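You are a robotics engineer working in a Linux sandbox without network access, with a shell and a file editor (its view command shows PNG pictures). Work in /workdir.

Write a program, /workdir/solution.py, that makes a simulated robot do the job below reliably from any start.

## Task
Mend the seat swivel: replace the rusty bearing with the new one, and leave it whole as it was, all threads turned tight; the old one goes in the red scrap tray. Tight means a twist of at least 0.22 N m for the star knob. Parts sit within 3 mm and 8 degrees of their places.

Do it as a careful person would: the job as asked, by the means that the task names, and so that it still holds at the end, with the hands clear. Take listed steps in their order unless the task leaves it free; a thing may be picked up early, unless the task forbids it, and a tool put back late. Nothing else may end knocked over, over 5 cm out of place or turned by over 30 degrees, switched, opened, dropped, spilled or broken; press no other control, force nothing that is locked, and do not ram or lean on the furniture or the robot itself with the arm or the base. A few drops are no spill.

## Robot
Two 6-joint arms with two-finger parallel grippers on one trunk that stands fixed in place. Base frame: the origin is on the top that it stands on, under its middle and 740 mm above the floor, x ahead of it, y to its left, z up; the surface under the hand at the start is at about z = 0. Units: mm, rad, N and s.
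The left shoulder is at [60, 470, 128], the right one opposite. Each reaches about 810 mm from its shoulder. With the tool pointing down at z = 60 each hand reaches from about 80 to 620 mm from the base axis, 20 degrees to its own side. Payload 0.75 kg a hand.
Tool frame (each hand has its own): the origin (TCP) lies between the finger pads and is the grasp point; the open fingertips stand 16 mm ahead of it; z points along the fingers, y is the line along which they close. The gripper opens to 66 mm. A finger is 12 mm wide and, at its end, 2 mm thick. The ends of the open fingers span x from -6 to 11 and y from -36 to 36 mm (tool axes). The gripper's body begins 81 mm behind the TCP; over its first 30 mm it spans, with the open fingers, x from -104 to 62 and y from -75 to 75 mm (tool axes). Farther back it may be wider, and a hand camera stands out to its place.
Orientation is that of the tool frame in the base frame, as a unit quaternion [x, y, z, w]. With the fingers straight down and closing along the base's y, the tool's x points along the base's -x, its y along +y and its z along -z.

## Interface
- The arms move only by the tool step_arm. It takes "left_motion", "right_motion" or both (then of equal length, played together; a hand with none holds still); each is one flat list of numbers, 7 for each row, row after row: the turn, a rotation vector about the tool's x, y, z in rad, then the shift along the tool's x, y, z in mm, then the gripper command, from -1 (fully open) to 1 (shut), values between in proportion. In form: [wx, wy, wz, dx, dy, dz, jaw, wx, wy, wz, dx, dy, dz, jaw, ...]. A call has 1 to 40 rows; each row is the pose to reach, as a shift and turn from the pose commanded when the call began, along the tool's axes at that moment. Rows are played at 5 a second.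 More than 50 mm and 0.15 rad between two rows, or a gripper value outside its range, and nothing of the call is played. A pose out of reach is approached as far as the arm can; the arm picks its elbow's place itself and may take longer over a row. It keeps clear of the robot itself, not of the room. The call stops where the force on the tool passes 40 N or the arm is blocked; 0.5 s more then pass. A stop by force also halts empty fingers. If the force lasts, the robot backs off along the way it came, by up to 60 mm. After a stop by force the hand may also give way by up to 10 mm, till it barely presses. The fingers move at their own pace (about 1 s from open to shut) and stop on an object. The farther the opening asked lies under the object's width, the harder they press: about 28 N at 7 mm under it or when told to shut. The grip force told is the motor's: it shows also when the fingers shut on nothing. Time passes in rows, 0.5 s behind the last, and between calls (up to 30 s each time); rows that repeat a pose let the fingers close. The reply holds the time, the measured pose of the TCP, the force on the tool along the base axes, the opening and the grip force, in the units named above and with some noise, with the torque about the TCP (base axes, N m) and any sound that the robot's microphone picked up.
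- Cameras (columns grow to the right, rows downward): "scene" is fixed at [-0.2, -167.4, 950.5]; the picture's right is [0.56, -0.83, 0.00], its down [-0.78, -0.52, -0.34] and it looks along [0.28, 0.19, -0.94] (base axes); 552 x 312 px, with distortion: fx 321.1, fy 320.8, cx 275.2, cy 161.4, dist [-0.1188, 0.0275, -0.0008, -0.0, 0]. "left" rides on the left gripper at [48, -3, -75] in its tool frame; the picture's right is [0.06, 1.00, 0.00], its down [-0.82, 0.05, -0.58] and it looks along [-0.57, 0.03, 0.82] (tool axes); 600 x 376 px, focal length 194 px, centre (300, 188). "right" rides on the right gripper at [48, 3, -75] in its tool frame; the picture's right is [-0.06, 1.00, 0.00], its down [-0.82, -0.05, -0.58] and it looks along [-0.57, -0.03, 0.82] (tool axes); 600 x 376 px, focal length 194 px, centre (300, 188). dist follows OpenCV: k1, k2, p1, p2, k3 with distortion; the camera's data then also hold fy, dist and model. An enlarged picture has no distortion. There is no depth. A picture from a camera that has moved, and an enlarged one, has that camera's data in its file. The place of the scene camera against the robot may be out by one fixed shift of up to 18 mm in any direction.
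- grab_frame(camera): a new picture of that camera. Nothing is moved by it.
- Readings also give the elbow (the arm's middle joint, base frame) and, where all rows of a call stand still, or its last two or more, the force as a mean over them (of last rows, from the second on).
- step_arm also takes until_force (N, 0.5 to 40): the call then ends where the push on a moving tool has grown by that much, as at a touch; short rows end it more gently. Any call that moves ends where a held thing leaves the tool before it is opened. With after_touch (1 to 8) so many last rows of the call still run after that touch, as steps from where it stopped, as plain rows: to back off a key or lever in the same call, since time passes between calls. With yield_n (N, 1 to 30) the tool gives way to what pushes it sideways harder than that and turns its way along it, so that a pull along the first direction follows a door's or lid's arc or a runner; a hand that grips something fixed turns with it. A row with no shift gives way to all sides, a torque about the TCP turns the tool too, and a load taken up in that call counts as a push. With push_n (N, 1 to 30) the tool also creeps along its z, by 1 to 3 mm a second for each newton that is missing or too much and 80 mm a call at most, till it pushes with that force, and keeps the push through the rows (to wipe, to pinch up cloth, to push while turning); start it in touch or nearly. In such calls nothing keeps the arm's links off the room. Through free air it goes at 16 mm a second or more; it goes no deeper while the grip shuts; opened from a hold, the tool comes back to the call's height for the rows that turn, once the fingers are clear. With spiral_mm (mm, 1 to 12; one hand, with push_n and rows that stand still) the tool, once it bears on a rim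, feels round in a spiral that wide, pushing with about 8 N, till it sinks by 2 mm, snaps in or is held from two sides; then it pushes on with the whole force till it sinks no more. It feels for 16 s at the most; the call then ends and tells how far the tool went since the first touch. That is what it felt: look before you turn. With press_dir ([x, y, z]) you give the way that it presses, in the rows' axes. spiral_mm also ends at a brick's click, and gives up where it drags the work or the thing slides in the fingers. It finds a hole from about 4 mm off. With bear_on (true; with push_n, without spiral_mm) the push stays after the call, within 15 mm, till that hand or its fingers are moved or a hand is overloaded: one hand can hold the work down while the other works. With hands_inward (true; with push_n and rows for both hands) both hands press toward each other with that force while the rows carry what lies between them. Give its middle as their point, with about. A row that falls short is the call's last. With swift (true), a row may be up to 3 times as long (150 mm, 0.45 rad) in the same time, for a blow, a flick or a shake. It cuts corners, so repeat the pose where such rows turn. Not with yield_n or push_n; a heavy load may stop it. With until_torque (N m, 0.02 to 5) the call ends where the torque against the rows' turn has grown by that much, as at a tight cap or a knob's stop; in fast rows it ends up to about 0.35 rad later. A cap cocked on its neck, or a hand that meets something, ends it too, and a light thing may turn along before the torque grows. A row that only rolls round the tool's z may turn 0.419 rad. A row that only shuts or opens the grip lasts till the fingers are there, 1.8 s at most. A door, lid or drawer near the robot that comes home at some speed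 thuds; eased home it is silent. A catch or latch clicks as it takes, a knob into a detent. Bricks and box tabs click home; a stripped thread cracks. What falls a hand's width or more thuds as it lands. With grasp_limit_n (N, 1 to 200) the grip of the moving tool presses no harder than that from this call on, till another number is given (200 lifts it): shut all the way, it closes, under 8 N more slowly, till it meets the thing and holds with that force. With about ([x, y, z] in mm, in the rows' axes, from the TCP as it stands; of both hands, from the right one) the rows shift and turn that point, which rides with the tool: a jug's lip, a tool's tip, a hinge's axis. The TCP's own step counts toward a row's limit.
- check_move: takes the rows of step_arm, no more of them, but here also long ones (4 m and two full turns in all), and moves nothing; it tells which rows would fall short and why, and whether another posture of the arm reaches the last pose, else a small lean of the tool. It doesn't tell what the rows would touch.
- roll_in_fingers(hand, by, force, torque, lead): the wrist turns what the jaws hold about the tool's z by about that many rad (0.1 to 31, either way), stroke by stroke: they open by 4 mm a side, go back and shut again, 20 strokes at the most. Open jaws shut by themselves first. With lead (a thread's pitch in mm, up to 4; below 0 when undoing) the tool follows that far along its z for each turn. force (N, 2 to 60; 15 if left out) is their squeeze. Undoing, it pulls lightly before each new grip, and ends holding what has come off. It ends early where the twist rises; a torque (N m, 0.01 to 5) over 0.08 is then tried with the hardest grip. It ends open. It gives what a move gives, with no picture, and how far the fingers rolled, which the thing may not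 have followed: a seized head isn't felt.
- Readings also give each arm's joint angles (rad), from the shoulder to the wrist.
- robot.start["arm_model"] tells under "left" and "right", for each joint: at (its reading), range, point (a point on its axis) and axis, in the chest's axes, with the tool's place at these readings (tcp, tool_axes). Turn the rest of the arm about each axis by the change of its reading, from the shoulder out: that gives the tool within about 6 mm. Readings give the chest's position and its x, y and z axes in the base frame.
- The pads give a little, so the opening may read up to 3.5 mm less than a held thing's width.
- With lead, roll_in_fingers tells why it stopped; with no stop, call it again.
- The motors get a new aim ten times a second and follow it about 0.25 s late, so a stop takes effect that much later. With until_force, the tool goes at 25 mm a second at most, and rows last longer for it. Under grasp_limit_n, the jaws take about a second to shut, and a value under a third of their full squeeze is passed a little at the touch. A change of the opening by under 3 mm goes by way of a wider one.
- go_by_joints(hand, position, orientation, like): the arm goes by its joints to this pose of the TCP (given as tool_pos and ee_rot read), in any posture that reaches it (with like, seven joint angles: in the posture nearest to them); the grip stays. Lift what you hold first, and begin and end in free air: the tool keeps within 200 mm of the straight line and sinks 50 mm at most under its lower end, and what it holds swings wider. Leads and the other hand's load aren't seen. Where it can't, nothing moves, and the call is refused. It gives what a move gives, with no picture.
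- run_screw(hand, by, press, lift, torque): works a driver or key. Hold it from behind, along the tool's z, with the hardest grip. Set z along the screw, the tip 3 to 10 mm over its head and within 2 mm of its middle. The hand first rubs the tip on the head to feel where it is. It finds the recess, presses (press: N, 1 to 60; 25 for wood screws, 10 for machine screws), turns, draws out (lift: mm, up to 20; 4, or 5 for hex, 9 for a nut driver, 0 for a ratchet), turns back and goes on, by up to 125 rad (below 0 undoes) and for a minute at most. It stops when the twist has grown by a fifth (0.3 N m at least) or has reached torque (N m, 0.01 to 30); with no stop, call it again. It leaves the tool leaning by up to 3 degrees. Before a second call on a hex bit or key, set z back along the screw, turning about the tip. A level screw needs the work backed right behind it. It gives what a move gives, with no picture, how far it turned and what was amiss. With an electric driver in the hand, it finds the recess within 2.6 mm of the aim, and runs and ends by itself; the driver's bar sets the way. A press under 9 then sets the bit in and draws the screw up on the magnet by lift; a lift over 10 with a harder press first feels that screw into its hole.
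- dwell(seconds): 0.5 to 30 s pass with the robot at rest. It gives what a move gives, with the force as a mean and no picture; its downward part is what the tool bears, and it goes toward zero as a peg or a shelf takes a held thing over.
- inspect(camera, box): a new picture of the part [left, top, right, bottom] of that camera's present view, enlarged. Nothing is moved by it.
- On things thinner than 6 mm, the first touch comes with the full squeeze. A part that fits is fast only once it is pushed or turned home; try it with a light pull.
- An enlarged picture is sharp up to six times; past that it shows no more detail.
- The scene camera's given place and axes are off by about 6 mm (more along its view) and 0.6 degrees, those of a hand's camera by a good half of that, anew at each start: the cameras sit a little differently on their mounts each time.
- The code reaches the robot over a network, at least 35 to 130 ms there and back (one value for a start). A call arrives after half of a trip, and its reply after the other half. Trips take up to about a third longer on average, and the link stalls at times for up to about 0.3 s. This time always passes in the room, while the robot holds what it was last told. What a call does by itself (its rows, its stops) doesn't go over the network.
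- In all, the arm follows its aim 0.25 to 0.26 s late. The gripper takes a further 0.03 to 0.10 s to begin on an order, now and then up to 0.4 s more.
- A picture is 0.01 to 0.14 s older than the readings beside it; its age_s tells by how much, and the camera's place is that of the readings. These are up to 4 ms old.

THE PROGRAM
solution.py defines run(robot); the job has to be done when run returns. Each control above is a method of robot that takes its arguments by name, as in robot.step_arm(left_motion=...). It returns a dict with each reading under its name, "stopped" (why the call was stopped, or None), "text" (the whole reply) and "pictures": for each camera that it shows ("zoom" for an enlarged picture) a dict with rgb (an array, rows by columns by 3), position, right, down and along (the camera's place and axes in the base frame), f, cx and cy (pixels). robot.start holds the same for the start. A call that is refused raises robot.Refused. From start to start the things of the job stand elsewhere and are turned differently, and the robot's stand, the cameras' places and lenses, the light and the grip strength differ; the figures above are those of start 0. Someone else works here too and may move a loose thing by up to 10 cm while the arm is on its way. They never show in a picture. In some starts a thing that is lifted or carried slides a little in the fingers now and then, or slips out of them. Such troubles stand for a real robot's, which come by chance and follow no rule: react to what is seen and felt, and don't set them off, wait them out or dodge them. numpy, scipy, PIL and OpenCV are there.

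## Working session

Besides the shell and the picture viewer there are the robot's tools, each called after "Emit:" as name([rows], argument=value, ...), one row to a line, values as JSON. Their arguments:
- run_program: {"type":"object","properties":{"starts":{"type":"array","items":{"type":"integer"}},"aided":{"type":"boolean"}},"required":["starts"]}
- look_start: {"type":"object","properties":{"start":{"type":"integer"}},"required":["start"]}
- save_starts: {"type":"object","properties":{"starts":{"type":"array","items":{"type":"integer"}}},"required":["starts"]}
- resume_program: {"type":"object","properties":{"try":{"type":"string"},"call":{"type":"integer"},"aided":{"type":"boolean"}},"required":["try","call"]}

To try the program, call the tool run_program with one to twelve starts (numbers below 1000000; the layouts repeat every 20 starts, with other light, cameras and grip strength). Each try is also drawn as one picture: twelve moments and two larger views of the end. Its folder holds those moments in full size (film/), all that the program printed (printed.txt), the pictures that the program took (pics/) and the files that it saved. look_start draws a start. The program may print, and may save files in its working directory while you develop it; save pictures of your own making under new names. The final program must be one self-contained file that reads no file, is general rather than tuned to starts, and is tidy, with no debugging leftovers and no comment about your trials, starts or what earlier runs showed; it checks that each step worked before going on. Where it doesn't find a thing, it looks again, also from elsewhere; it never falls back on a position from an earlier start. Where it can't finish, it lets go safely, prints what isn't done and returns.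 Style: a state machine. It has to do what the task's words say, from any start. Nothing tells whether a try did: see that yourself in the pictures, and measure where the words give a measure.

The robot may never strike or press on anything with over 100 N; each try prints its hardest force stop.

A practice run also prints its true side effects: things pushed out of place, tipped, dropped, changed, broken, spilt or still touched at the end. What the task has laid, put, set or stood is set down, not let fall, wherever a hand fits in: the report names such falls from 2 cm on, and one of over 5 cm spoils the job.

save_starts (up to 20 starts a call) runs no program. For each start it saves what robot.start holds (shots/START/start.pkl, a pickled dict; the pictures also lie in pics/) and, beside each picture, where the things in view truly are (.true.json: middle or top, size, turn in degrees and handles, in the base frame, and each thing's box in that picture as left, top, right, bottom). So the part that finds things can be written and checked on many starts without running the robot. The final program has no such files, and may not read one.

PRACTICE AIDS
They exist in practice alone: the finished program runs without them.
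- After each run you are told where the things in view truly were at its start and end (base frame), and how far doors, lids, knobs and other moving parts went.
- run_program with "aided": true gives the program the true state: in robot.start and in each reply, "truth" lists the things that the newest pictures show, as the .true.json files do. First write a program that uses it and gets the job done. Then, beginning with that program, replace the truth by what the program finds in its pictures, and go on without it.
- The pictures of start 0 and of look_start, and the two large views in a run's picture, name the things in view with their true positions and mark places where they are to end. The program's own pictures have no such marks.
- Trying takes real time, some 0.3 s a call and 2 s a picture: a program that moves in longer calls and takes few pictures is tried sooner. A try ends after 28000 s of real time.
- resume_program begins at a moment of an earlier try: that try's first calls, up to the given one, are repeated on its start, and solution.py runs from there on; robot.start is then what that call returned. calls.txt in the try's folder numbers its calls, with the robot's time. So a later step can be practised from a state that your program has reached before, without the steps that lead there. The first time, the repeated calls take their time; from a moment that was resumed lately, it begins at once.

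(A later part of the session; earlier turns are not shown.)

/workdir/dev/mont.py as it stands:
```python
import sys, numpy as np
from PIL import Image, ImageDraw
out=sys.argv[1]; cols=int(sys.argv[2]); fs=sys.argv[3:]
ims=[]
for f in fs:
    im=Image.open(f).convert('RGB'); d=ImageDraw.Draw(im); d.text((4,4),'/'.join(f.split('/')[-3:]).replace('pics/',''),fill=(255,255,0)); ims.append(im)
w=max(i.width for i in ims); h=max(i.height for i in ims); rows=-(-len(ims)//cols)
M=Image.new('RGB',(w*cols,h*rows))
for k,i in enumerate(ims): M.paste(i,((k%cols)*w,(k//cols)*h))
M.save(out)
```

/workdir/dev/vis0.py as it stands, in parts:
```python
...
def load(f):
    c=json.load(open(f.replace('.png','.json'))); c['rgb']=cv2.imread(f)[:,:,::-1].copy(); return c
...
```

```bash
cd /workdir && grep -v servo runs/005_start0/printed.txt | cut -c1-190 | sed -n 1,200p
```

```text
[1] True [ 48.52  -0.11 -69.48]
[2] True [ 47.22   4.54 -76.69]
[2] [array([333.43,  -4.93,  -0.  ]), array([328.09,  -3.75,   0.06])]
[2] sight left 108 140 innov [ 4.07 -2.4   1.91] [-6.35 -1.7   7.45] err [ 2.84 -1.61  1.58] [-1.59  5.11  5.55] J6 1.05
[2] sight right 109 150 innov [-2.77  1.5  -2.03] [-3.66  0.49  8.75] err [-1.79  0.99 -1.95] [-5.83 -3.69  4.34] J6 0.86
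[5] sight right 206 214 innov [-1.36  0.64 -0.09] [-6.98  8.96  0.33] err [-3.23  1.26 -1.97] [-10.18   4.5    4.18] J6 -0.04
[6] above tool [ -3.28   0.74 161.18] tilt [ 0.   -0.26] cmd-read [ 3.34 -0.74 -1.12] F [ -9.5 -13.9  -4.3] T [ 0.18 -0.15 -0.02] w 65.9 0.2
[7] sight right 203 207 innov [ 1.14 -1.61 -0.24] [-3.52 -2.41 -1.37] err [-2.41  0.53 -2.27] [-14.97   3.84   0.56] J6 -0.06
[8] knob 98 160 [  1.45   1.38 108.97] [ 0.48  0.01 54.14]
[10] sight right 238 241 innov [ 0.86 -0.84 -0.09] [-1.76 -0.45 -0.82] err [-1.87  0.06 -2.25] [-16.22   2.6    0.25] J6 2.33
[11] knob 117 170 [  0.5   -1.17 107.85] [-0.48  0.25 54.19]
[12] down tool [ -1.05   0.25 134.11] tilt [ 0.12 -0.32] cmd-read [ 1.06 -0.25 -0.23] F [-3.8 -4.9  0.3] T [-0.23  0.09  0.  ] w 65.9 0.0
[13] settled tool [  0.43   0.02 133.6 ] tilt [ 0.05 -0.24] cmd-read [ 0.62 -0.26  0.29] F [ -9.5 -14.1  -4.4] T [ 0.19 -0.1   0.  ] w 65.9 0.1
[14] shut tool [  0.43   0.52 133.99] tilt [ 0.05 -0.24] cmd-read [ 0.62 -0.76 -0.11] F [1.5 3.1 5.7] T [-0.23  0.06  0.03] w 38.8 27.7
[15] knob 92 144 [  0.34  -0.96 108.63] [-0.04 -0.16 53.97]
[16] crack tool [  0.32   0.53 133.97] tilt [-0.01 -0.23] cmd-read [ 0.72 -0.76 -0.11] F [2.1 4.7 8. ] T [-0.22  0.01 -0.1 ] w 38.8 27.9
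[17] crack tool [  0.32   0.53 133.96] tilt [ 0.07 -0.21] cmd-read [ 0.72 -0.76 -0.11] F [2.4 3.7 7.9] T [-0.19 -0.06 -0.08] w 38.8 28.0
[18] crack tool [  0.24   0.54 134.07] tilt [ 0.15 -0.03] cmd-read [ 0.82 -0.76 -0.21] F [3.7 7.3 7.3] T [-0.25  0.17 -0.1 ] w 38.8 27.8
[19] crack tool [  0.16   0.51 134.07] tilt [ 0.16 -0.1 ] cmd-read [ 0.92 -0.76 -0.21] F [-5.2 -7.4  0.6] T [ 0.17 -0.27 -0.08] w 38.8 27.7
[21] rolled tool [  1.7    0.12 135.24] tilt [ 0.21 -0.58] cmd-read [-0.28 -0.16 -1.11] F [0.6 0.4 5. ] T [-0.1   0.15 -0.03] w 38.6 27.8
[22] pull tool [  1.73   0.22 135.34] tilt [-0.12 -1.24] cmd-read [-0.38 -0.36  8.79] F [ -8.6 -15.8 -14.1] T [ 0.6  -0.05 -0.02] w 38.6 27.6
[23] relax tool [  1.87   0.29 135.33] tilt [ 0.26 -0.81] cmd-read [-0.48 -0.36 -1.21] F [ 6.8 10.5 10.7] T [-0.41  0.13 -0.07] w 38.5 26.9
[24] open tool [  1.97   0.28 135.23] tilt [ 0.25 -0.81] cmd-read [-0.58 -0.36 -1.11] F [-2.  -4.3 -0.1] T [-0.09 -0.02  0.  ] w 65.5 0.0
[26] back tool [  0.71   0.2  131.89] tilt [-0.11 -0.42] cmd-read [ 0.32 -0.46  1.99] F [-1.9 -3.6 -1.3] T [-0.09  0.08  0.03] w 65.5 0.0
[27] sight right 234 238 innov [ 0.23 -0.4  -0.07] [-0.83 -0.12 -0.46] err [-1.89 -0.31 -2.26] [-16.98   2.5   -0.23] J6 2.51
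[28] knob 99 165 [ -0.34  -1.23 109.69] [-0.36 -0.14 53.31]
[34] settled tool [  0.15   0.42 135.66] tilt [ 0.03 -0.2 ] cmd-read [-0.71 -1.35  1.59] F [5.2 8.1 3.2] T [-0.12  0.17  0.  ] w 65.5 0.1
[35] shut tool [ -0.16   0.03 135.66] tilt [ 0.03 -0.2 ] cmd-read [-0.41 -0.95  1.59] F [-3.4 -5.2 -1. ] T [ 0.16 -0.02  0.  ] w 39.1 27.8
[37] rolled tool [  1.06   0.28 136.61] tilt [ 0.41 -0.74] cmd-read [-1.11 -0.95  0.89] F [1.9 2.5 3.7] T [-0.27 -0.05 -0.02] w 38.9 27.6
[38] pull tool [  1.06   0.27 136.71] tilt [ 0.1  -0.92] cmd-read [-1.11 -0.95 10.79] F [ -6.6 -11.2 -17. ] T [ 0.39 -0.28 -0.07] w 38.9 27.3
[39] relax tool [  1.15   0.38 136.59] tilt [ 0.09 -0.91] cmd-read [-1.21 -1.05  0.89] F [ 8.2 13.3  7.7] T [-0.35  0.13 -0.04] w 38.9 27.7
[40] open tool [  1.25   0.58 133.99] tilt [ 0.22 -1.01] cmd-read [-1.31 -1.25  3.49] F [ 6.3 10.5  3.3] T [-0.16  0.19  0.05] w 65.9 0.0
[42] back tool [ -0.36  -1.01 132.9 ] tilt [-0.26 -0.71] cmd-read [-0.21  0.05  4.39] F [-6.3 -8.9 -4.3] T [ 0.18 -0.13 -0.02] w 65.9 0.1
[43] knob 98 165 [ -0.06  -1.41 110.49] [-0.34 -0.08 52.75]
[48] settled tool [ -0.18   0.3  136.95] tilt [-0.12 -0.21] cmd-read [-0.08 -0.04  5.07] F [-6.4 -9.5 -3.7] T [ 0.19 -0.13  0.01] w 65.9 0.0
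[49] shut tool [ -0.06   0.48 137.47] tilt [-0.11 -0.22] cmd-read [-0.18 -0.24  4.57] F [ -9.4 -14.4  -3.3] T [ 0.33 -0.08  0.  ] w 38.9 27.9
[51] rolled tool [  1.25   0.29 138.49] tilt [ 0.3  -0.77] cmd-read [-0.98  0.26  3.77] F [3.8 6.5 2.1] T [-0.33 -0.03 -0.04] w 38.8 28.1
[52] pull tool [  1.3    0.4  138.58] tilt [-0.21 -1.11] cmd-read [-1.08  0.06 13.67] F [-10.3 -14.6 -19.1] T [ 0.63 -0.17 -0.02] w 38.8 27.8
[53] relax tool [  1.42   0.35 138.47] tilt [-0.15 -0.85] cmd-read [-1.18  0.16  3.77] F [ 7.9 11.4  8.7] T [-0.41  0.16 -0.04] w 38.6 27.9
[54] open tool [  2.12   1.56 135.13] tilt [ 0.14 -0.56] cmd-read [-1.88 -1.04  7.07] F [ 8.  13.3  3.3] T [-0.21  0.06  0.01] w 65.7 0.1
[56] back tool [  0.81   0.78 131.62] tilt [-0.19 -0.29] cmd-read [-1.08 -0.54 10.37] F [ 9.4 15.5  2.6] T [-0.2   0.01  0.  ] w 65.7 0.2
[57] knob 93 165 [ -0.18  -1.06 111.59] [-0.37 -0.22 51.73]
[65] settled tool [ -0.17  -1.32 138.21] tilt [-0.24 -0.54] cmd-read [-1.6  -0.05 -1.85] F [-1.7 -2.9 -0.2] T [ 0.12 -0.08 -0.02] w 65.7 0.1
[66] shut tool [ -0.18  -1.61 137.99] tilt [-0.41 -0.7 ] cmd-read [-1.6   0.25 -1.65] F [5.3 6.2 7.8] T [-0.27  0.13  0.02] w 39.8 27.8
[68] rolled tool [ -0.23   0.05 138.93] tilt [-0.21 -1.  ] cmd-read [-1.   -1.15 -2.35] F [-2.7 -3.9  3.5] T [ 0.05 -0.23 -0.06] w 39.6 27.8
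[69] pull tool [ -0.23   0.02 139.  ] tilt [-0.69 -1.58] cmd-read [-1.1  -1.25  7.55] F [ -8.2 -13.5 -12.2] T [ 0.43 -0.27 -0.04] w 39.6 28.1
[70] relax tool [ -0.19   0.08 138.9 ] tilt [-0.54 -1.19] cmd-read [-1.1  -1.25 -2.35] F [ 6.7 10.3 12.4] T [-0.47  0.18  0.02] w 39.6 27.3
[71] open tool [  0.1    0.19 136.98] tilt [-0.45 -1.05] cmd-read [-1.4  -1.35 -0.45] F [3.9 4.7 3.5] T [-0.19  0.14  0.  ] w 65.7 0.0
[73] back tool [ -1.2   -1.47 133.3 ] tilt [-0.78 -1.13] cmd-read [-0.6   0.05  3.05] F [ -7.8 -12.2  -4.1] T [ 0.22 -0.14 -0.03] w 65.7 0.2
[74] sight right 193 197 innov [ 0.12 -0.35  0.09] [-0.93 -0.12  0.31] err [-1.93 -0.47 -2.19] [-17.37   2.39  -0.04] J6 2.54
[75] knob 94 167 [ -0.58  -1.16 112.43] [-0.24 -0.12 51.08]
[83] settled tool [ -1.4   -0.49 140.32] tilt [0.08 0.07] cmd-read [-0.2   0.87  9.73] F [-2.8 -5.4 -4.8] T [-0.12 -0.04  0.01] w 65.7 0.0
[84] shut tool [ -0.5    0.3  141.19] tilt [0.17 0.48] cmd-read [-1.1   0.07  8.83] F [ 7.9 12.5  2.8] T [-0.21  0.14  0.  ] w 39.1 27.6
[86] rolled tool [  0.7    0.24 142.32] tilt [0.5  0.04] cmd-read [-1.7   0.47  8.03] F [6.1 9.  1.4] T [-0.33  0.09 -0.05] w 38.9 28.0
[87] pull tool [  0.58   0.   142.43] tilt [ 0.22 -0.36] cmd-read [-1.6   0.67 17.93] F [ -7.3 -13.8 -22.4] T [ 0.58 -0.3  -0.06] w 38.9 28.0
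[88] relax tool [  0.71   0.06 142.32] tilt [0.49 0.05] cmd-read [-1.7   0.67  8.03] F [ 9.8 16.2  6.2] T [-0.52  0.1  -0.04] w 38.9 27.4
[89] open tool [  0.81   0.06 140.22] tilt [0.6  0.06] cmd-read [-1.8   0.67 10.13] F [10.2 14.8  3.5] T [-0.23  0.05 -0.04] w 65.9 0.0
[91] back tool [ -0.69   0.83 145.06] tilt [0.36 0.9 ] cmd-read [-0.9  -0.43  4.93] F [-1.4 -3.2 -2.5] T [ 0.13 -0.05  0.02] w 65.9 0.0
[92] knob 107 171 [ -0.77  -1.37 113.29] [-0.22  0.2  49.99]
[94] settled tool [ -0.12  -0.32 137.48] tilt [0.19 0.16] cmd-read [-0.91  1.16 -2.32] F [-5.3 -9.4 -1.4] T [-0.13  0.01  0.  ] w 65.9 0.1
[95] shut tool [ -0.5    0.18 136.7 ] tilt [0.12 0.07] cmd-read [-0.51  0.66 -1.52] F [ -9.2 -15.1   0.4] T [ 0.19 -0.12  0.02] w 38.8 27.8
[97] rolled tool [  0.97  -0.12 137.95] tilt [ 0.19 -0.73] cmd-read [-1.41  1.26 -2.42] F [2.9 4.  9. ] T [-0.71  0.08 -0.03] w 38.8 27.9
[98] pull tool [  1.01   0.   138.05] tilt [-0.2  -1.15] cmd-read [-1.51  1.06  7.48] F [-10.5 -16.7 -11.6] T [ 0.54 -0.17 -0.09] w 38.6 28.0
[99] relax tool [  1.04  -0.05 137.94] tilt [ 0.07 -0.75] cmd-read [-1.51  1.16 -2.42] F [ 6.2  8.4 11.3] T [-0.51  0.2  -0.04] w 38.6 28.1
[100] open tool [  2.14   1.37 135.79] tilt [ 0.36 -0.45] cmd-read [-2.61 -0.24 -0.32] F [4.7 5.1 3.5] T [-0.16  0.2   0.01] w 65.7 0.0
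[102] back tool [ -0.34   1.45 132.64] tilt [-0.13 -0.01] cmd-read [-0.71 -0.64  2.48] F [0.5 1.5 0.8] T [-0.07 -0.05 -0.01] w 65.7 0.1
[103] knob 93 169 [ -0.77  -1.1  114.77] [-0.3  -0.01 49.3 ]
[108] settled tool [ -0.35   0.13 141.3 ] tilt [-0.03 -0.1 ] cmd-read [ 0.36 -0.47  2.52] F [-4.3 -6.4 -2.5] T [0.11 0.07 0.03] w 65.7 0.0
[109] shut tool [ -0.57   0.92 141.17] tilt [ 0.21 -0.02] cmd-read [ 0.56 -1.27  2.62] F [ 6.1 10.1  6.7] T [-0.22  0.27  0.02] w 38.4 28.0
[111] rolled tool [  1.65   0.48 142.43] tilt [ 0.53 -0.66] cmd-read [-1.04 -0.47  1.72] F [3.8 7.3 4.1] T [-0.3   0.05 -0.06] w 38.2 27.9
[112] pull tool [  1.68   0.59 142.54] tilt [ 0.17 -1.31] cmd-read [-1.14 -0.67 11.62] F [ -7.8 -13.1 -16.8] T [ 0.53 -0.27 -0.03] w 38.2 27.6
[113] relax tool [  1.72   0.55 142.43] tilt [ 0.44 -0.79] cmd-read [-1.14 -0.57  1.72] F [ 9.2 13.9  9.4] T [-0.37  0.16 -0.01] w 38.1 27.6
[114] open tool [  1.73   0.54 142.24] tilt [ 0.45 -0.91] cmd-read [-1.14 -0.57  1.92] F [1.9 3.7 1.4] T [ 0.   -0.02 -0.03] w 65.9 0.2
[116] back tool [  0.25  -0.47 139.64] tilt [ 0.14 -0.58] cmd-read [-0.24  0.13  4.22] F [-3.8 -7.  -2.8] T [0.04 0.05 0.04] w 65.9 0.1
[117] sight right 213 217 innov [ 0.07 -0.4   0.09] [-1.08  0.09  0.17] err [-1.86 -0.54 -2.14] [-17.76   2.7    0.  ] J6 2.58
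[118] knob 93 170 [ -1.11  -1.07 115.56] [-0.31  0.03 47.27]
[119] settled tool [  0.17   0.28 139.98] tilt [ 0.36 -0.31] cmd-read [-0.34 -0.05  3.93] F [-6.  -9.5 -4.4] T [ 0.2  -0.01  0.  ] w 65.9 0.0
[120] shut tool [ -1.12   1.45 140.09] tilt [ 0.45 -0.39] cmd-read [ 0.96 -1.25  3.83] F [3.5 7.  2.8] T [-0.18  0.25  0.04] w 38.4 28.1
[122] rolled tool [  1.74   0.81 141.79] tilt [ 0.67 -0.69] cmd-read [-1.24 -0.25  2.53] F [3.7 4.4 1.6] T [-0.16  0.05  0.02] w 38.2 27.9
[123] pull tool [  1.03  -0.2  151.8 ] tilt [ 0.66 -0.69] cmd-read [-0.54  0.75  2.53] F [ -7.5 -12.2  -4.3] T [ 0.15 -0.13  0.  ] w 38.2 27.2
[124] pull2 tool [  1.11   0.18 157.28] tilt [ 0.63 -0.57] cmd-read [-0.64  0.35  1.03] F [ -9.1 -14.1  -4.9] T [ 0.23 -0.16 -0.05] w 38.2 27.7
[125] up tool [  0.91  -0.33 159.4 ] tilt [ 0.65 -0.69] cmd-read [0.22 0.51 0.63] F [ -9.2 -14.7  -5.6] T [ 0.18 -0.15  0.02] w 38.2 27.2
[125] lifted tool [  0.91  -0.33 159.4 ] tilt [ 0.65 -0.69] cmd-read [0.22 0.51 0.63] F [ -9.2 -14.7  -5.6] T [ 0.18 -0.15  0.02] w 38.2 27.2
[130] sight right 105 106 innov [ 0.03  0.05 -0.06] [ 0.39 -0.27 -1.08] err [-2.61  0.59 -2.  ] [-13.17   3.9    1.69] J6 -0.07
[133] low tool [-108.05 -140.48   60.92] tilt [0.53 0.47] cmd-read [-2.   -1.85 -4.91] F [0.3 0.8 3.6] T [-0.21  0.07 -0.02] w 38.2 27.5
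[135] lower 15 tool [-107.83 -139.93   45.87] tilt [0.63 0.56] cmd-read [-2.19 -2.41 -4.86] F [0.5 0.8 4.7] T [-0.19  0.06 -0.01] w 38.2 26.9
[136] lower 6 tool [-108.27 -140.75   36.73] tilt [0.52 0.52] cmd-read [-1.76 -1.58 -4.71] F [-0.1  0.8  3.8] T [-0.2   0.1   0.02] w 38.2 27.1
[137] lower 0 tool [-107.87 -140.48   30.21] tilt [0.52 0.53] cmd-read [-2.17 -1.87 -4.21] F [-0.1  1.1  3.6] T [-0.21  0.03  0.03] w 38.2 27.4
[138] lower -4 tool [-108.05 -140.47   26.33] tilt [0.51 0.55] cmd-read [-2.01 -1.85 -4.35] F [0.5 0.8 7.7] T [-0.27  0.09 -0.01] w 38.2 27.1
[139] lower -8 tool [-107.76 -140.07   26.02] tilt [0.61 0.6 ] cmd-read [-2.25 -2.24 -7.99] F [-0.2 -3.1 12.5] T [-0.3   0.2  -0.03] w 38.1 27.7
[140] relaxed tool [-108.51 -141.21   25.88] tilt [0.46 0.21] cmd-read [-1.54 -1.16 -1.88] F [-1.9 -2.8  1.5] T [ 0.24 -0.12 -0.02] w 38.1 27.6
[142] open tool [-108.94 -141.11   25.77] tilt [0.3  0.24] cmd-read [-1.14 -1.26 -1.78] F [0.1 0.4 0.3] T [ 0.01 -0.1   0.03] w 65.9 0.1
[144] over tool [-111.46 -145.4    68.16] tilt [-0.29 -0.98] cmd-read [1.36 2.92 6.85] F [ 0.2  0.5 -5.3] T [ 0.19 -0.1  -0.02] w 65.9 0.0
[149] sight right 232 236 innov [ 0.35 -0.71  0.01] [-2.17 -1.05 -0.26] err [-2.25  0.18 -2.33] [-16.37   3.36   0.33] J6 -0.08
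[149] above tool [ -2.07  -1.44 166.33] tilt [ 0.4  -0.07] cmd-read [ 1.12  0.92 -1.3 ] F [-10.  -14.9  -6.4] T [ 0.17 -0.14 -0.01] w 65.9 0.1
[151] near tool [ -0.52   0.23 134.04] tilt [ 0.2  -0.22] cmd-read [ 0.5  -0.24 -0.5 ] F [3.9 6.7 3.1] T [-0.23  0.05  0.04] w 65.9 0.0
[152] sight right 236 243 innov [ 0.14 -0.49  0.21] [-1.01  0.01  0.04] err [-2.16 -0.1  -2.08] [-16.65   3.67   0.05] J6 -0.08
[160] at tool [  0.91   0.53 121.21] tilt [-0.17 -0.09] cmd-read [-0.86 -2.49 -2.31] F [0.6 2.8 3.1] T [ 0.02  0.12 -0.02] w 65.9 0.2
[162] shut tool [  0.56  -0.12 117.83] tilt [-0.07 -0.44] cmd-read [-0.46 -1.79  1.09] F [-4.3 -6.9  0.7] T [ 0.2 -0.1  0. ] w 27.2 28.5
[164] up tool [  1.48  -0.12 154.81] tilt [-0.02 -0.94] cmd-read [-0.98 -0.06  0.2 ] F [-10.4 -14.8  -5.1] T [ 0.19 -0.03  0.01] w 27.2 27.8
[164] lifted tool [  1.48  -0.12 154.81] tilt [-0.02 -0.94] cmd-read [-0.98 -0.06  0.2 ] F [-10.4 -14.8  -5.1] T [ 0.19 -0.03  0.01] w 27.2 27.8
[168] sight right 104 105 innov [ 0.08  0.07 -0.  ] [ 0.38 -0.5  -0.47] err [-2.46  0.23 -1.94] [-13.79   3.24   1.17] J6 -0.07
[171] low tool [-183.81 -137.47   50.61] tilt [0.52 0.65] cmd-read [-1.22 -2.63 -3.08] F [0.2 1.5 2.3] T [-0.24  0.05  0.06] w 27.2 28.5
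[173] lower 15 tool [-183.58 -138.01   35.76] tilt [0.49 0.68] cmd-read [-1.43 -2.07 -3.22] F [0.1 1.2 3.1] T [-0.2   0.03  0.02] w 27.2 27.7
[174] lower 6 tool [-183.83 -138.39   27.24] tilt [0.46 0.69] cmd-read [-1.22 -1.69 -3.7 ] F [1.2 1.6 4.2] T [-0.26  0.02  0.04] w 27.2 27.9
[175] lower 0 tool [-183.68 -139.1    19.78] tilt [0.44 0.36] cmd-read [-1.34 -1.01 -2.25] F [-0.7 -1.1  1.6] T [ 0.11  0.03 -0.02] w 27.2 27.8
[176] lower -4 tool [-183.51 -139.09   18.76] tilt [0.43 0.37] cmd-read [-1.48 -1.01 -5.15] F [-0.8 -2.6 11.5] T [-0.29  0.1   0.02] w 27.0 27.8
[177] lower -8 tool [-182.92 -137.59   17.6 ] tilt [0.46 0.7 ] cmd-read [-2.02 -2.52 -7.96] F [-2.9 -5.  18. ] T [-0.36  0.14  0.05] w 27.0 28.5
[178] relaxed tool [-183.05 -137.58   17.69] tilt [0.46 0.7 ] cmd-read [-2.01 -2.51 -2.2 ] F [-0.1 -0.2  1.5] T [ 0.27 -0.08  0.  ] w 26.9 28.5
[180] open tool [-175.47 -140.49   17.73] tilt [1.09 0.47] cmd-read [-9.41  0.39 -2.2 ] F [ 3.9 -1.3  3.3] T [0.06 0.03 0.08] w 65.2 0.1
[182] over tool [-184.06 -142.84   67.59] tilt [ 0.34 -1.25] cmd-read [-0.91  2.7   7.37] F [ 0.3  0.3 -6. ] T [ 0.22 -0.07  0.04] w 65.9 0.0
[187] sight right 259 264 innov [ 0.1  -0.11  0.06] [-0.33 -0.11 -0.86] err [-1.9   0.49 -2.  ] [-16.05   3.9   -0.32] J6 -0.08
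[187] above tool [ -3.2    0.24 166.18] tilt [3.96 6.51] cmd-read [ 3.17 -0.28 -1.71] F [ -7.8 -12.4  -4.3] T [ 0.12 -0.2   0.01] w 65.9 0.1
[189] near tool [ -0.34   2.94 124.11] tilt [4.35 7.2 ] cmd-read [ 0.3  -3.   -5.09] F [1.3 1.  3.4] T [-0.27  0.01  0.07] w 65.9 0.2
[191] sight right 240 243 innov [ 0.09 -0.04  0.02] [-0.62 -0.34  0.2 ] err [-1.79  0.4  -1.7 ] [-16.37   4.43  -0.64] J6 -0.06
[195] at tool [  0.26   0.17 104.84] tilt [4.15 7.37] cmd-read [0.82 1.61 0.74] F [-5.2 -8.5 -1. ] T [-0.18 -0.01 -0.02] w 65.9 0.1
[197] shut tool [  0.9    1.81 105.08] tilt [4.35 7.91] cmd-read [0.12 0.01 0.44] F [-0.7 -0.2  1.1] T [-0.13  0.16  0.  ] w 39.6 27.7
[199] up tool [  0.8    0.49 155.82] tilt [3.8  6.66] cmd-read [ 0.08  1.33 12.2 ] F [-3.4 -4.8 -7.6] T [ 0.25 -0.11  0.01] w 39.6 27.2
[200] lifted tool [  0.7    3.01 169.24] tilt [4.4  8.41] cmd-read [-0.93  0.31 20.38] F [ 0.5  2.  -7.7] T [ 0.16 -0.19  0.  ] w 39.6 27.5
[207] low tool [-164.79  -11.2    64.85] tilt [2.16 7.54] cmd-read [-1.26  0.53 -2.77] F [0.3 1.2 1.9] T [-0.22  0.08  0.  ] w 39.6 28.0
[209] lower 15 tool [-164.77  -10.54   49.97] tilt [2.15 7.57] cmd-read [-1.31 -0.13 -2.9 ] F [-0.3  1.8  1.2] T [-0.2   0.06  0.  ] w 39.6 27.6
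[210] lower 6 tool [-164.45  -10.11   40.67] tilt [2.14 7.58] cmd-read [-1.61 -0.57 -2.6 ] F [0.6 1.6 1.1] T [-0.22  0.02  0.01] w 39.6 27.8
[211] lower 0 tool [-164.52  -10.08   34.9 ] tilt [2.13 7.59] cmd-read [-1.55 -0.59 -2.84] F [0.  2.  1.4] T [-0.21  0.02  0.02] w 39.6 28.3
[212] lower -4 tool [-164.06   -8.47   33.75] tilt [2.32 8.06] cmd-read [-2.01 -2.21 -5.7 ] F [ 0.1 -0.7  8. ] T [-0.33  0.16  0.07] w 39.6 27.9
[213] lower -8 tool [-163.69   -7.92   33.62] tilt [2.31 8.23] cmd-read [-2.37 -2.72 -9.55] F [ 0.  -0.4 10.3] T [-0.34  0.2   0.07] w 39.6 27.7
[214] relaxed tool [-163.72   -7.92   33.6 ] tilt [2.3  8.23] cmd-read [-2.43 -2.7  -3.62] F [0.6 0.4 3.2] T [0.26 0.   0.05] w 39.5 27.8
[216] open tool [-163.23   -8.59   32.74] tilt [2.49 8.07] cmd-read [-2.83 -2.   -2.72] F [1.1 1.9 1.6] T [ 0.11  0.05 -0.04] w 65.5 0.1
[218] over tool [-164.98  -14.63   61.98] tilt [2.18 6.16] cmd-read [-1.09  4.   13.07] F [ 0.7  0.8 -6.7] T [ 0.25  0.04 -0.03] w 65.5 0.1
[223] sight right 428 430 innov [ 0.03 -0.01  0.02] [-0.29 -0.28  0.21] err [-1.87  0.49 -1.97] [-16.42   3.72  -0.26] J6 -0.08
[223] above tool [ -0.8   -0.92 164.84] tilt [4.18 6.65] cmd-read [0.56 0.67 0.31] F [ -6.1 -10.1  -2.2] T [ 0.09 -0.02 -0.03] w 65.5 0.1
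[225] near tool [ 0.88  2.18 96.55] tilt [4.38 7.28] cmd-read [-0.85 -2.17 -5.57] F [0.8 1.5 4.3] T [-0.27  0.07  0.04] w 65.5 0.0
[227] sight right 309 319 innov [-0.03 -0.05 -0.07] [0.31 0.3  0.11] err [-1.76  0.34 -1.58] [-16.58   4.68  -0.62] J6 -0.07
[233] at tool [-0.2   0.03 76.14] tilt [4.32 7.35] cmd-read [0.05 0.51 0.67] F [-2.8 -4.6  0.6] T [-0.13 -0.01  0.02] w 65.5 0.1
[235] shut tool [-0.19  0.02 76.14] tilt [4.32 7.34] cmd-read [0.05 0.51 0.67] F [-5.9 -9.2 -0.5] T [ 0.19 -0.17 -0.02] w 51.5 27.3
[237] up tool [  0.49  -0.92 142.43] tilt [3.52 5.52] cmd-read [-0.74  0.96 17.59] F [-0.3 -0.2 -6.7] T [ 0.26 -0.04 -0.02] w 51.5 28.1
[238] lifted tool [ -0.21   1.37 157.46] tilt [4.01 7.39] cmd-read [-1.68  0.61 20.54] F [ 1.5  2.1 -6. ] T [ 0.16 -0.17 -0.04] w 51.5 27.9
[242] sight right 151 151 innov [-0.98  0.05 -0.05] [ 0.52  2.23 -0.7 ] err [-2.17  0.74 -1.84] [-13.39   3.35   0.63] J6 -0.07
[245] low tool [ -37.78 -268.37   57.39] tilt [6.37 5.44] cmd-read [-1.21 -2.24 -3.41] F [ 0.7 -0.7  3.5] T [-0.1   0.22 -0.03] w 51.5 27.8
[247] lower 15 tool [ -37.3  -267.98   42.19] tilt [6.39 5.4 ] cmd-read [-1.69 -2.62 -3.22] F [0.6 1.  2.2] T [-0.13  0.18  0.03] w 51.5 28.0
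[248] lower 6 tool [ -37.81 -268.4    32.61] tilt [6.47 5.5 ] cmd-read [-1.17 -2.2  -2.63] F [0.3 0.8 1.9] T [-0.18  0.13  0.02] w 51.5 27.5
[249] lower 0 tool [ -37.44 -268.07   27.49] tilt [6.46 5.53] cmd-read [-1.56 -2.51 -3.5 ] F [1.6 0.  3.6] T [-0.2   0.15  0.04] w 51.5 27.6
[250] lower -4 tool [ -35.76 -266.71   26.41] tilt [6.9  5.96] cmd-read [-3.25 -3.89 -6.42] F [-2.1 -2.4 14.6] T [-0.31  0.25  0.07] w 51.5 27.7
[251] lower -8 tool [ -35.22 -266.31   25.62] tilt [7.11 6.32] cmd-read [-3.84 -4.27 -9.63] F [-3.8 -2.6 19.8] T [-0.25  0.25  0.03] w 51.5 27.7
[252] relaxed tool [ -35.51 -266.75   25.86] tilt [6.95 6.12] cmd-read [-3.56 -3.75 -3.96] F [ 0.9 -0.4  2.3] T [ 0.23 -0.27  0.03] w 51.5 27.6
[254] open tool [ -36.39 -267.58   25.59] tilt [6.79 5.91] cmd-read [-2.66 -2.95 -3.66] F [ 0.  -0.1  2.7] T [ 0.16 -0.12 -0.05] w 65.9 0.1
[256] over tool [ -41.01 -271.52   68.86] tilt [5.57 4.67] cmd-read [2.11 0.96 6.11] F [ 1.  -0.3 -6. ] T [ 0.22 -0.15 -0.06] w 65.9 0.0
[261] sight right 405 405 innov [ 0.1  -0.15  0.04] [-0.72  0.72  0.15] err [-2.13 -0.05 -2.33] [-16.87   3.16   0.22] J6 -0.08
[264] sight right 247 284 innov [ 0.01 -0.69 -0.04] [-3.41 -0.04  0.93] err [-1.59  1.36 -1.08] [-15.55   4.66   0.21] J6 -0.06
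[267] sight right 298 302 innov [0.57 0.4  0.32] [ 2.22  0.9  -2.8 ] err [-0.31  2.84  0.58] [-17.04   8.5   -3.23] J6 -0.14
[279] sight left 462 462 innov [ 1.2  -3.19 -0.56] [-12.99  -3.76  -8.06] err [ 4.05 -4.83 -0.13] [-14.02   1.65  -4.61] J6 -0.02
real 342 cpu 8 calls 281 pics 82
```

View /workdir/runs/005_start0/film.png

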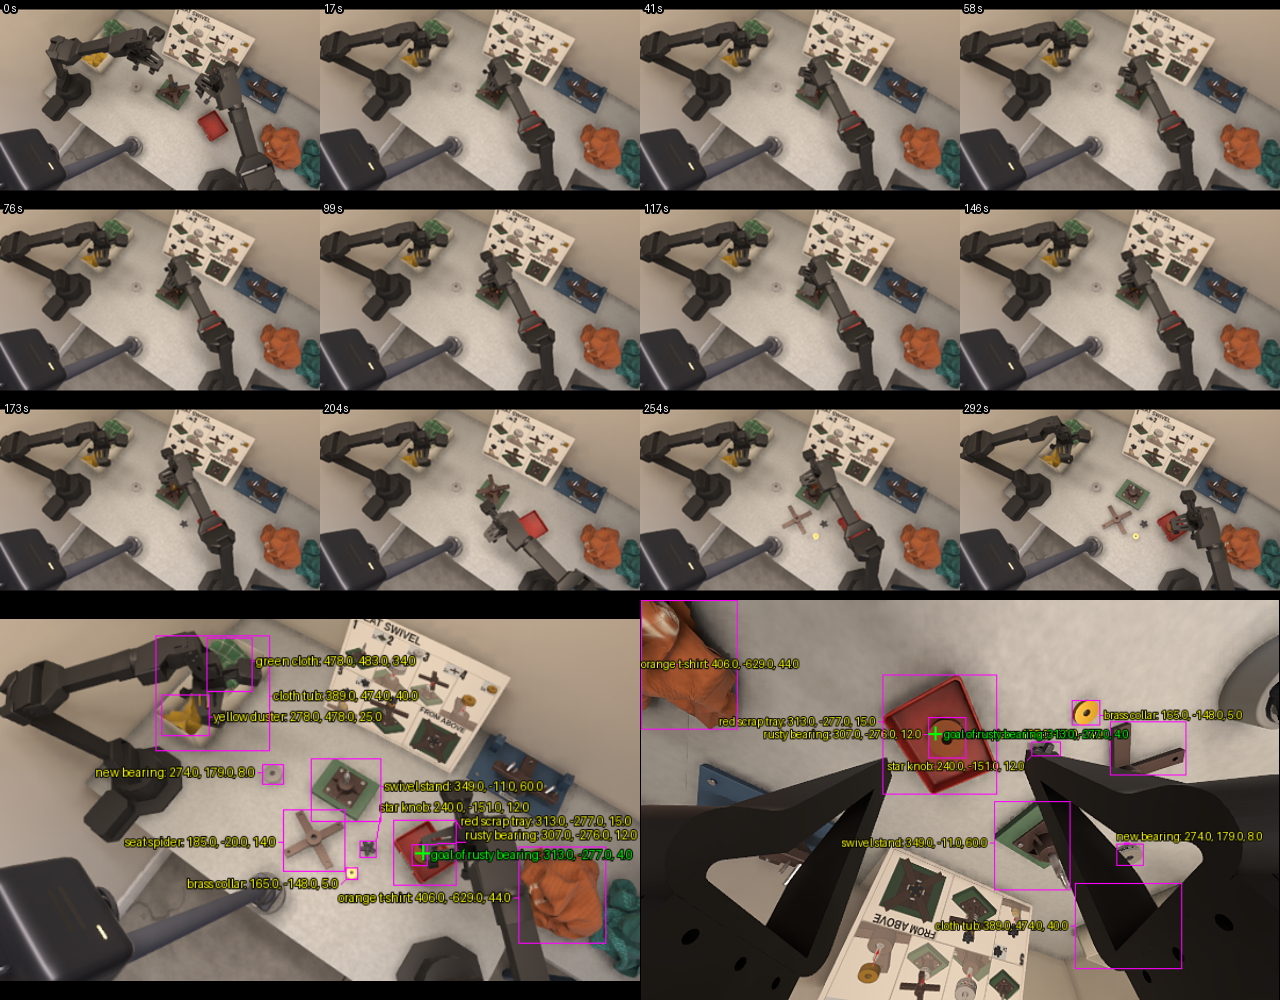

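```bash
cd /workdir && ls runs/005_start0/pics | grep png | tr '\n' ' '; python3 - <<'EOF'
import pickle,cv2,os
L=pickle.load(open('/workdir/runs/005_start0/log.pkl','rb'))['log']
os.makedirs('v/r5',exist_ok=True)
for n,(nm,kw,r) in enumerate(L,1):
    if nm in('inspect','grab_frame'):
        for k,p in r['pictures'].items(): cv2.imwrite(f'v/r5/{n}.png',cv2.imdecode(p['rgb'],1)[:,:,::-1])
EOF
ls v/r5 | sort -n | tr '\n' ' '; cd v/r5; python3 ../../dev/mont.py ../m.png 3 126.png 131.png 134.png 145.png 150.png 163.png 165.png 169.png 183.png 188.png 198.png 201.png
```

```text
000_left.png 000_right.png 000_scene.png 001_zoom.png 002_zoom.png 006_zoom.png 008_zoom.png 009_zoom.png 011_zoom.png 012_zoom.png 017_zoom.png 032_zoom.png 033_zoom.png 051_zoom.png 068_zoom.png 089_zoom.png 090_zoom.png 110_zoom.png 124_zoom.png 140_zoom.png 141_zoom.png 150_zoom.png 151_right.png 155_zoom.png 156_zoom.png 159_zoom.png 167_zoom.png 169_zoom.png 171_zoom.png 173_right.png 176_zoom.png 177_zoom.png 179_zoom.png 189_zoom.png 191_zoom.png 193_zoom.png 194_right.png 196_zoom.png 197_zoom.png 200_zoom.png 208_zoom.png 210_zoom.png 212_zoom.png 215_right.png 217_zoom.png 218_zoom.png 221_zoom.png 226_zoom.png 229_zoom.png 232_zoom.png 233_right.png 235_zoom.png 236_zoom.png 239_zoom.png 247_zoom.png 249_zoom.png 251_zoom.png 253_right.png 255_zoom.png 256_zoom.png 260_zoom.png 267_zoom.png 269_zoom.png 273_zoom.png 274_right.png 276_zoom.png 277_zoom.png 280_zoom.png 287_zoom.png 290_zoom.png 292_zoom.png 294_right.png 296_zoom.png 297_zoom.png 299_zoom.png 300_zoom.png 302_zoom.png 303_zoom.png 304_zoom.png 308_left.png 309_zoom.png 311_left.png 312_zoom.png 315_zoom.png 316_zoom.png 1.png 2.png 5.png 7.png 8.png 10.png 11.png 15.png 27.png 28.png 43.png 57.png 74.png 75.png 92.png 103.png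 117.png 118.png 126.png 127.png 130.png 131.png 134.png 141.png 143.png 145.png 147.png 149.png 150.png 152.png 161.png 163.png 165.png 166.png 168.png 169.png 172.png 179.png 181.png 183.png 185.png 187.png 188.png 191.png 196.png 198.png 201.png 202.png 204.png 205.png 208.png 215.png 217.png 219.png 221.png 223.png 224.png 227.png 234.png 236.png 239.png 240.png 242.png 243.png 246.png 253.png 255.png 257.png 259.png 261.png 262.png 264.png 265.png 267.png 268.png 269.png 272.png 273.png 275.png 276.png 279.png 280.png 
```

View /workdir/v/m.png

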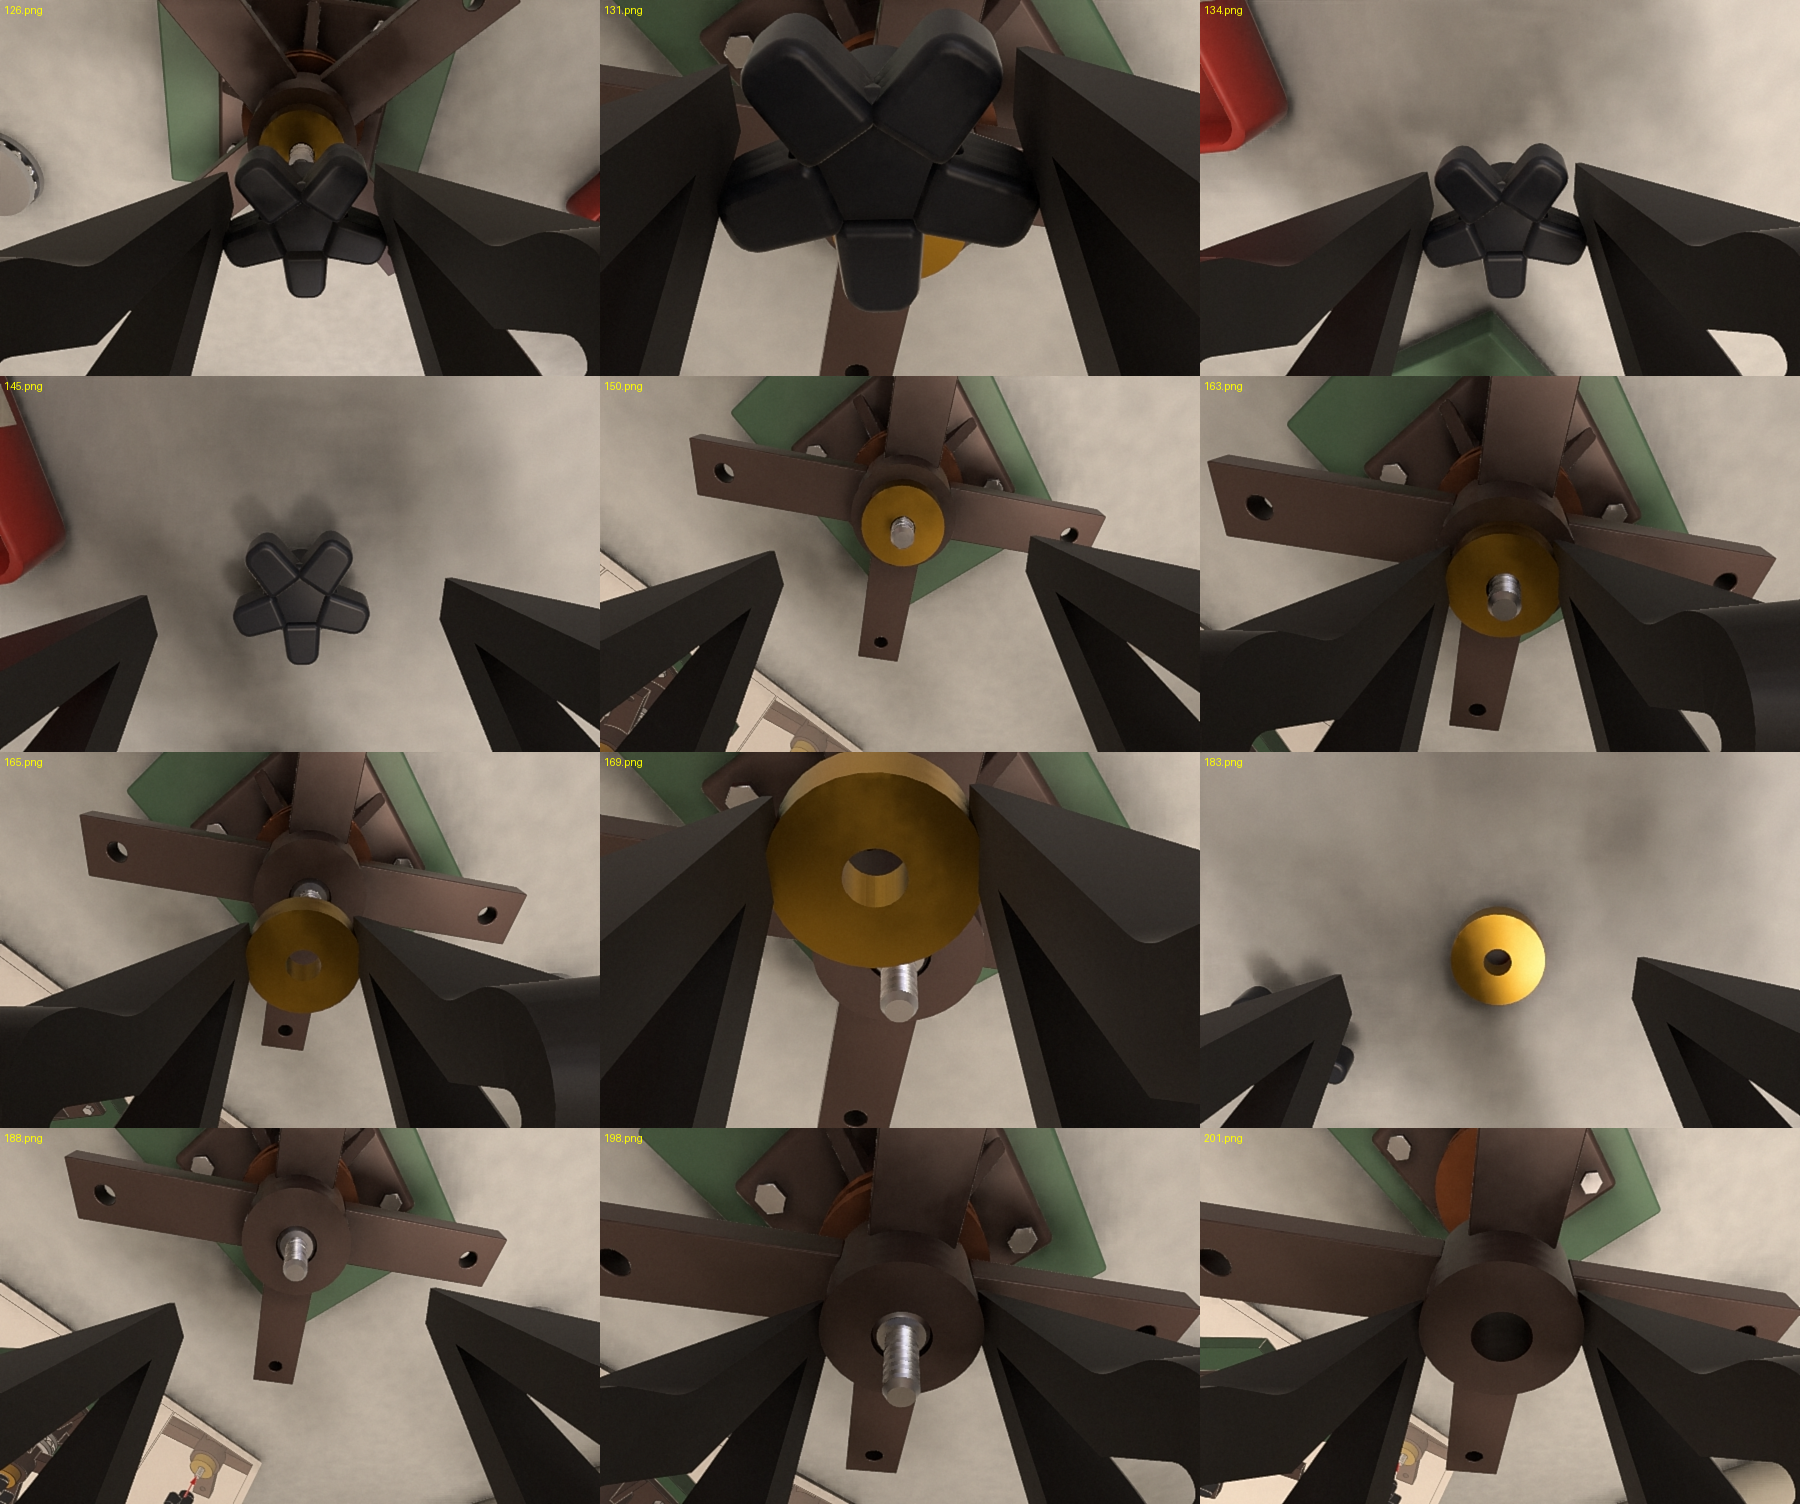

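```bash
cd /workdir/v/r5; python3 ../../dev/mont.py ../m.png 3 219.png 224.png 236.png 239.png 243.png 257.png 262.png 265.png 268.png 269.png 273.png 276.png
```

```text
(no output)
```

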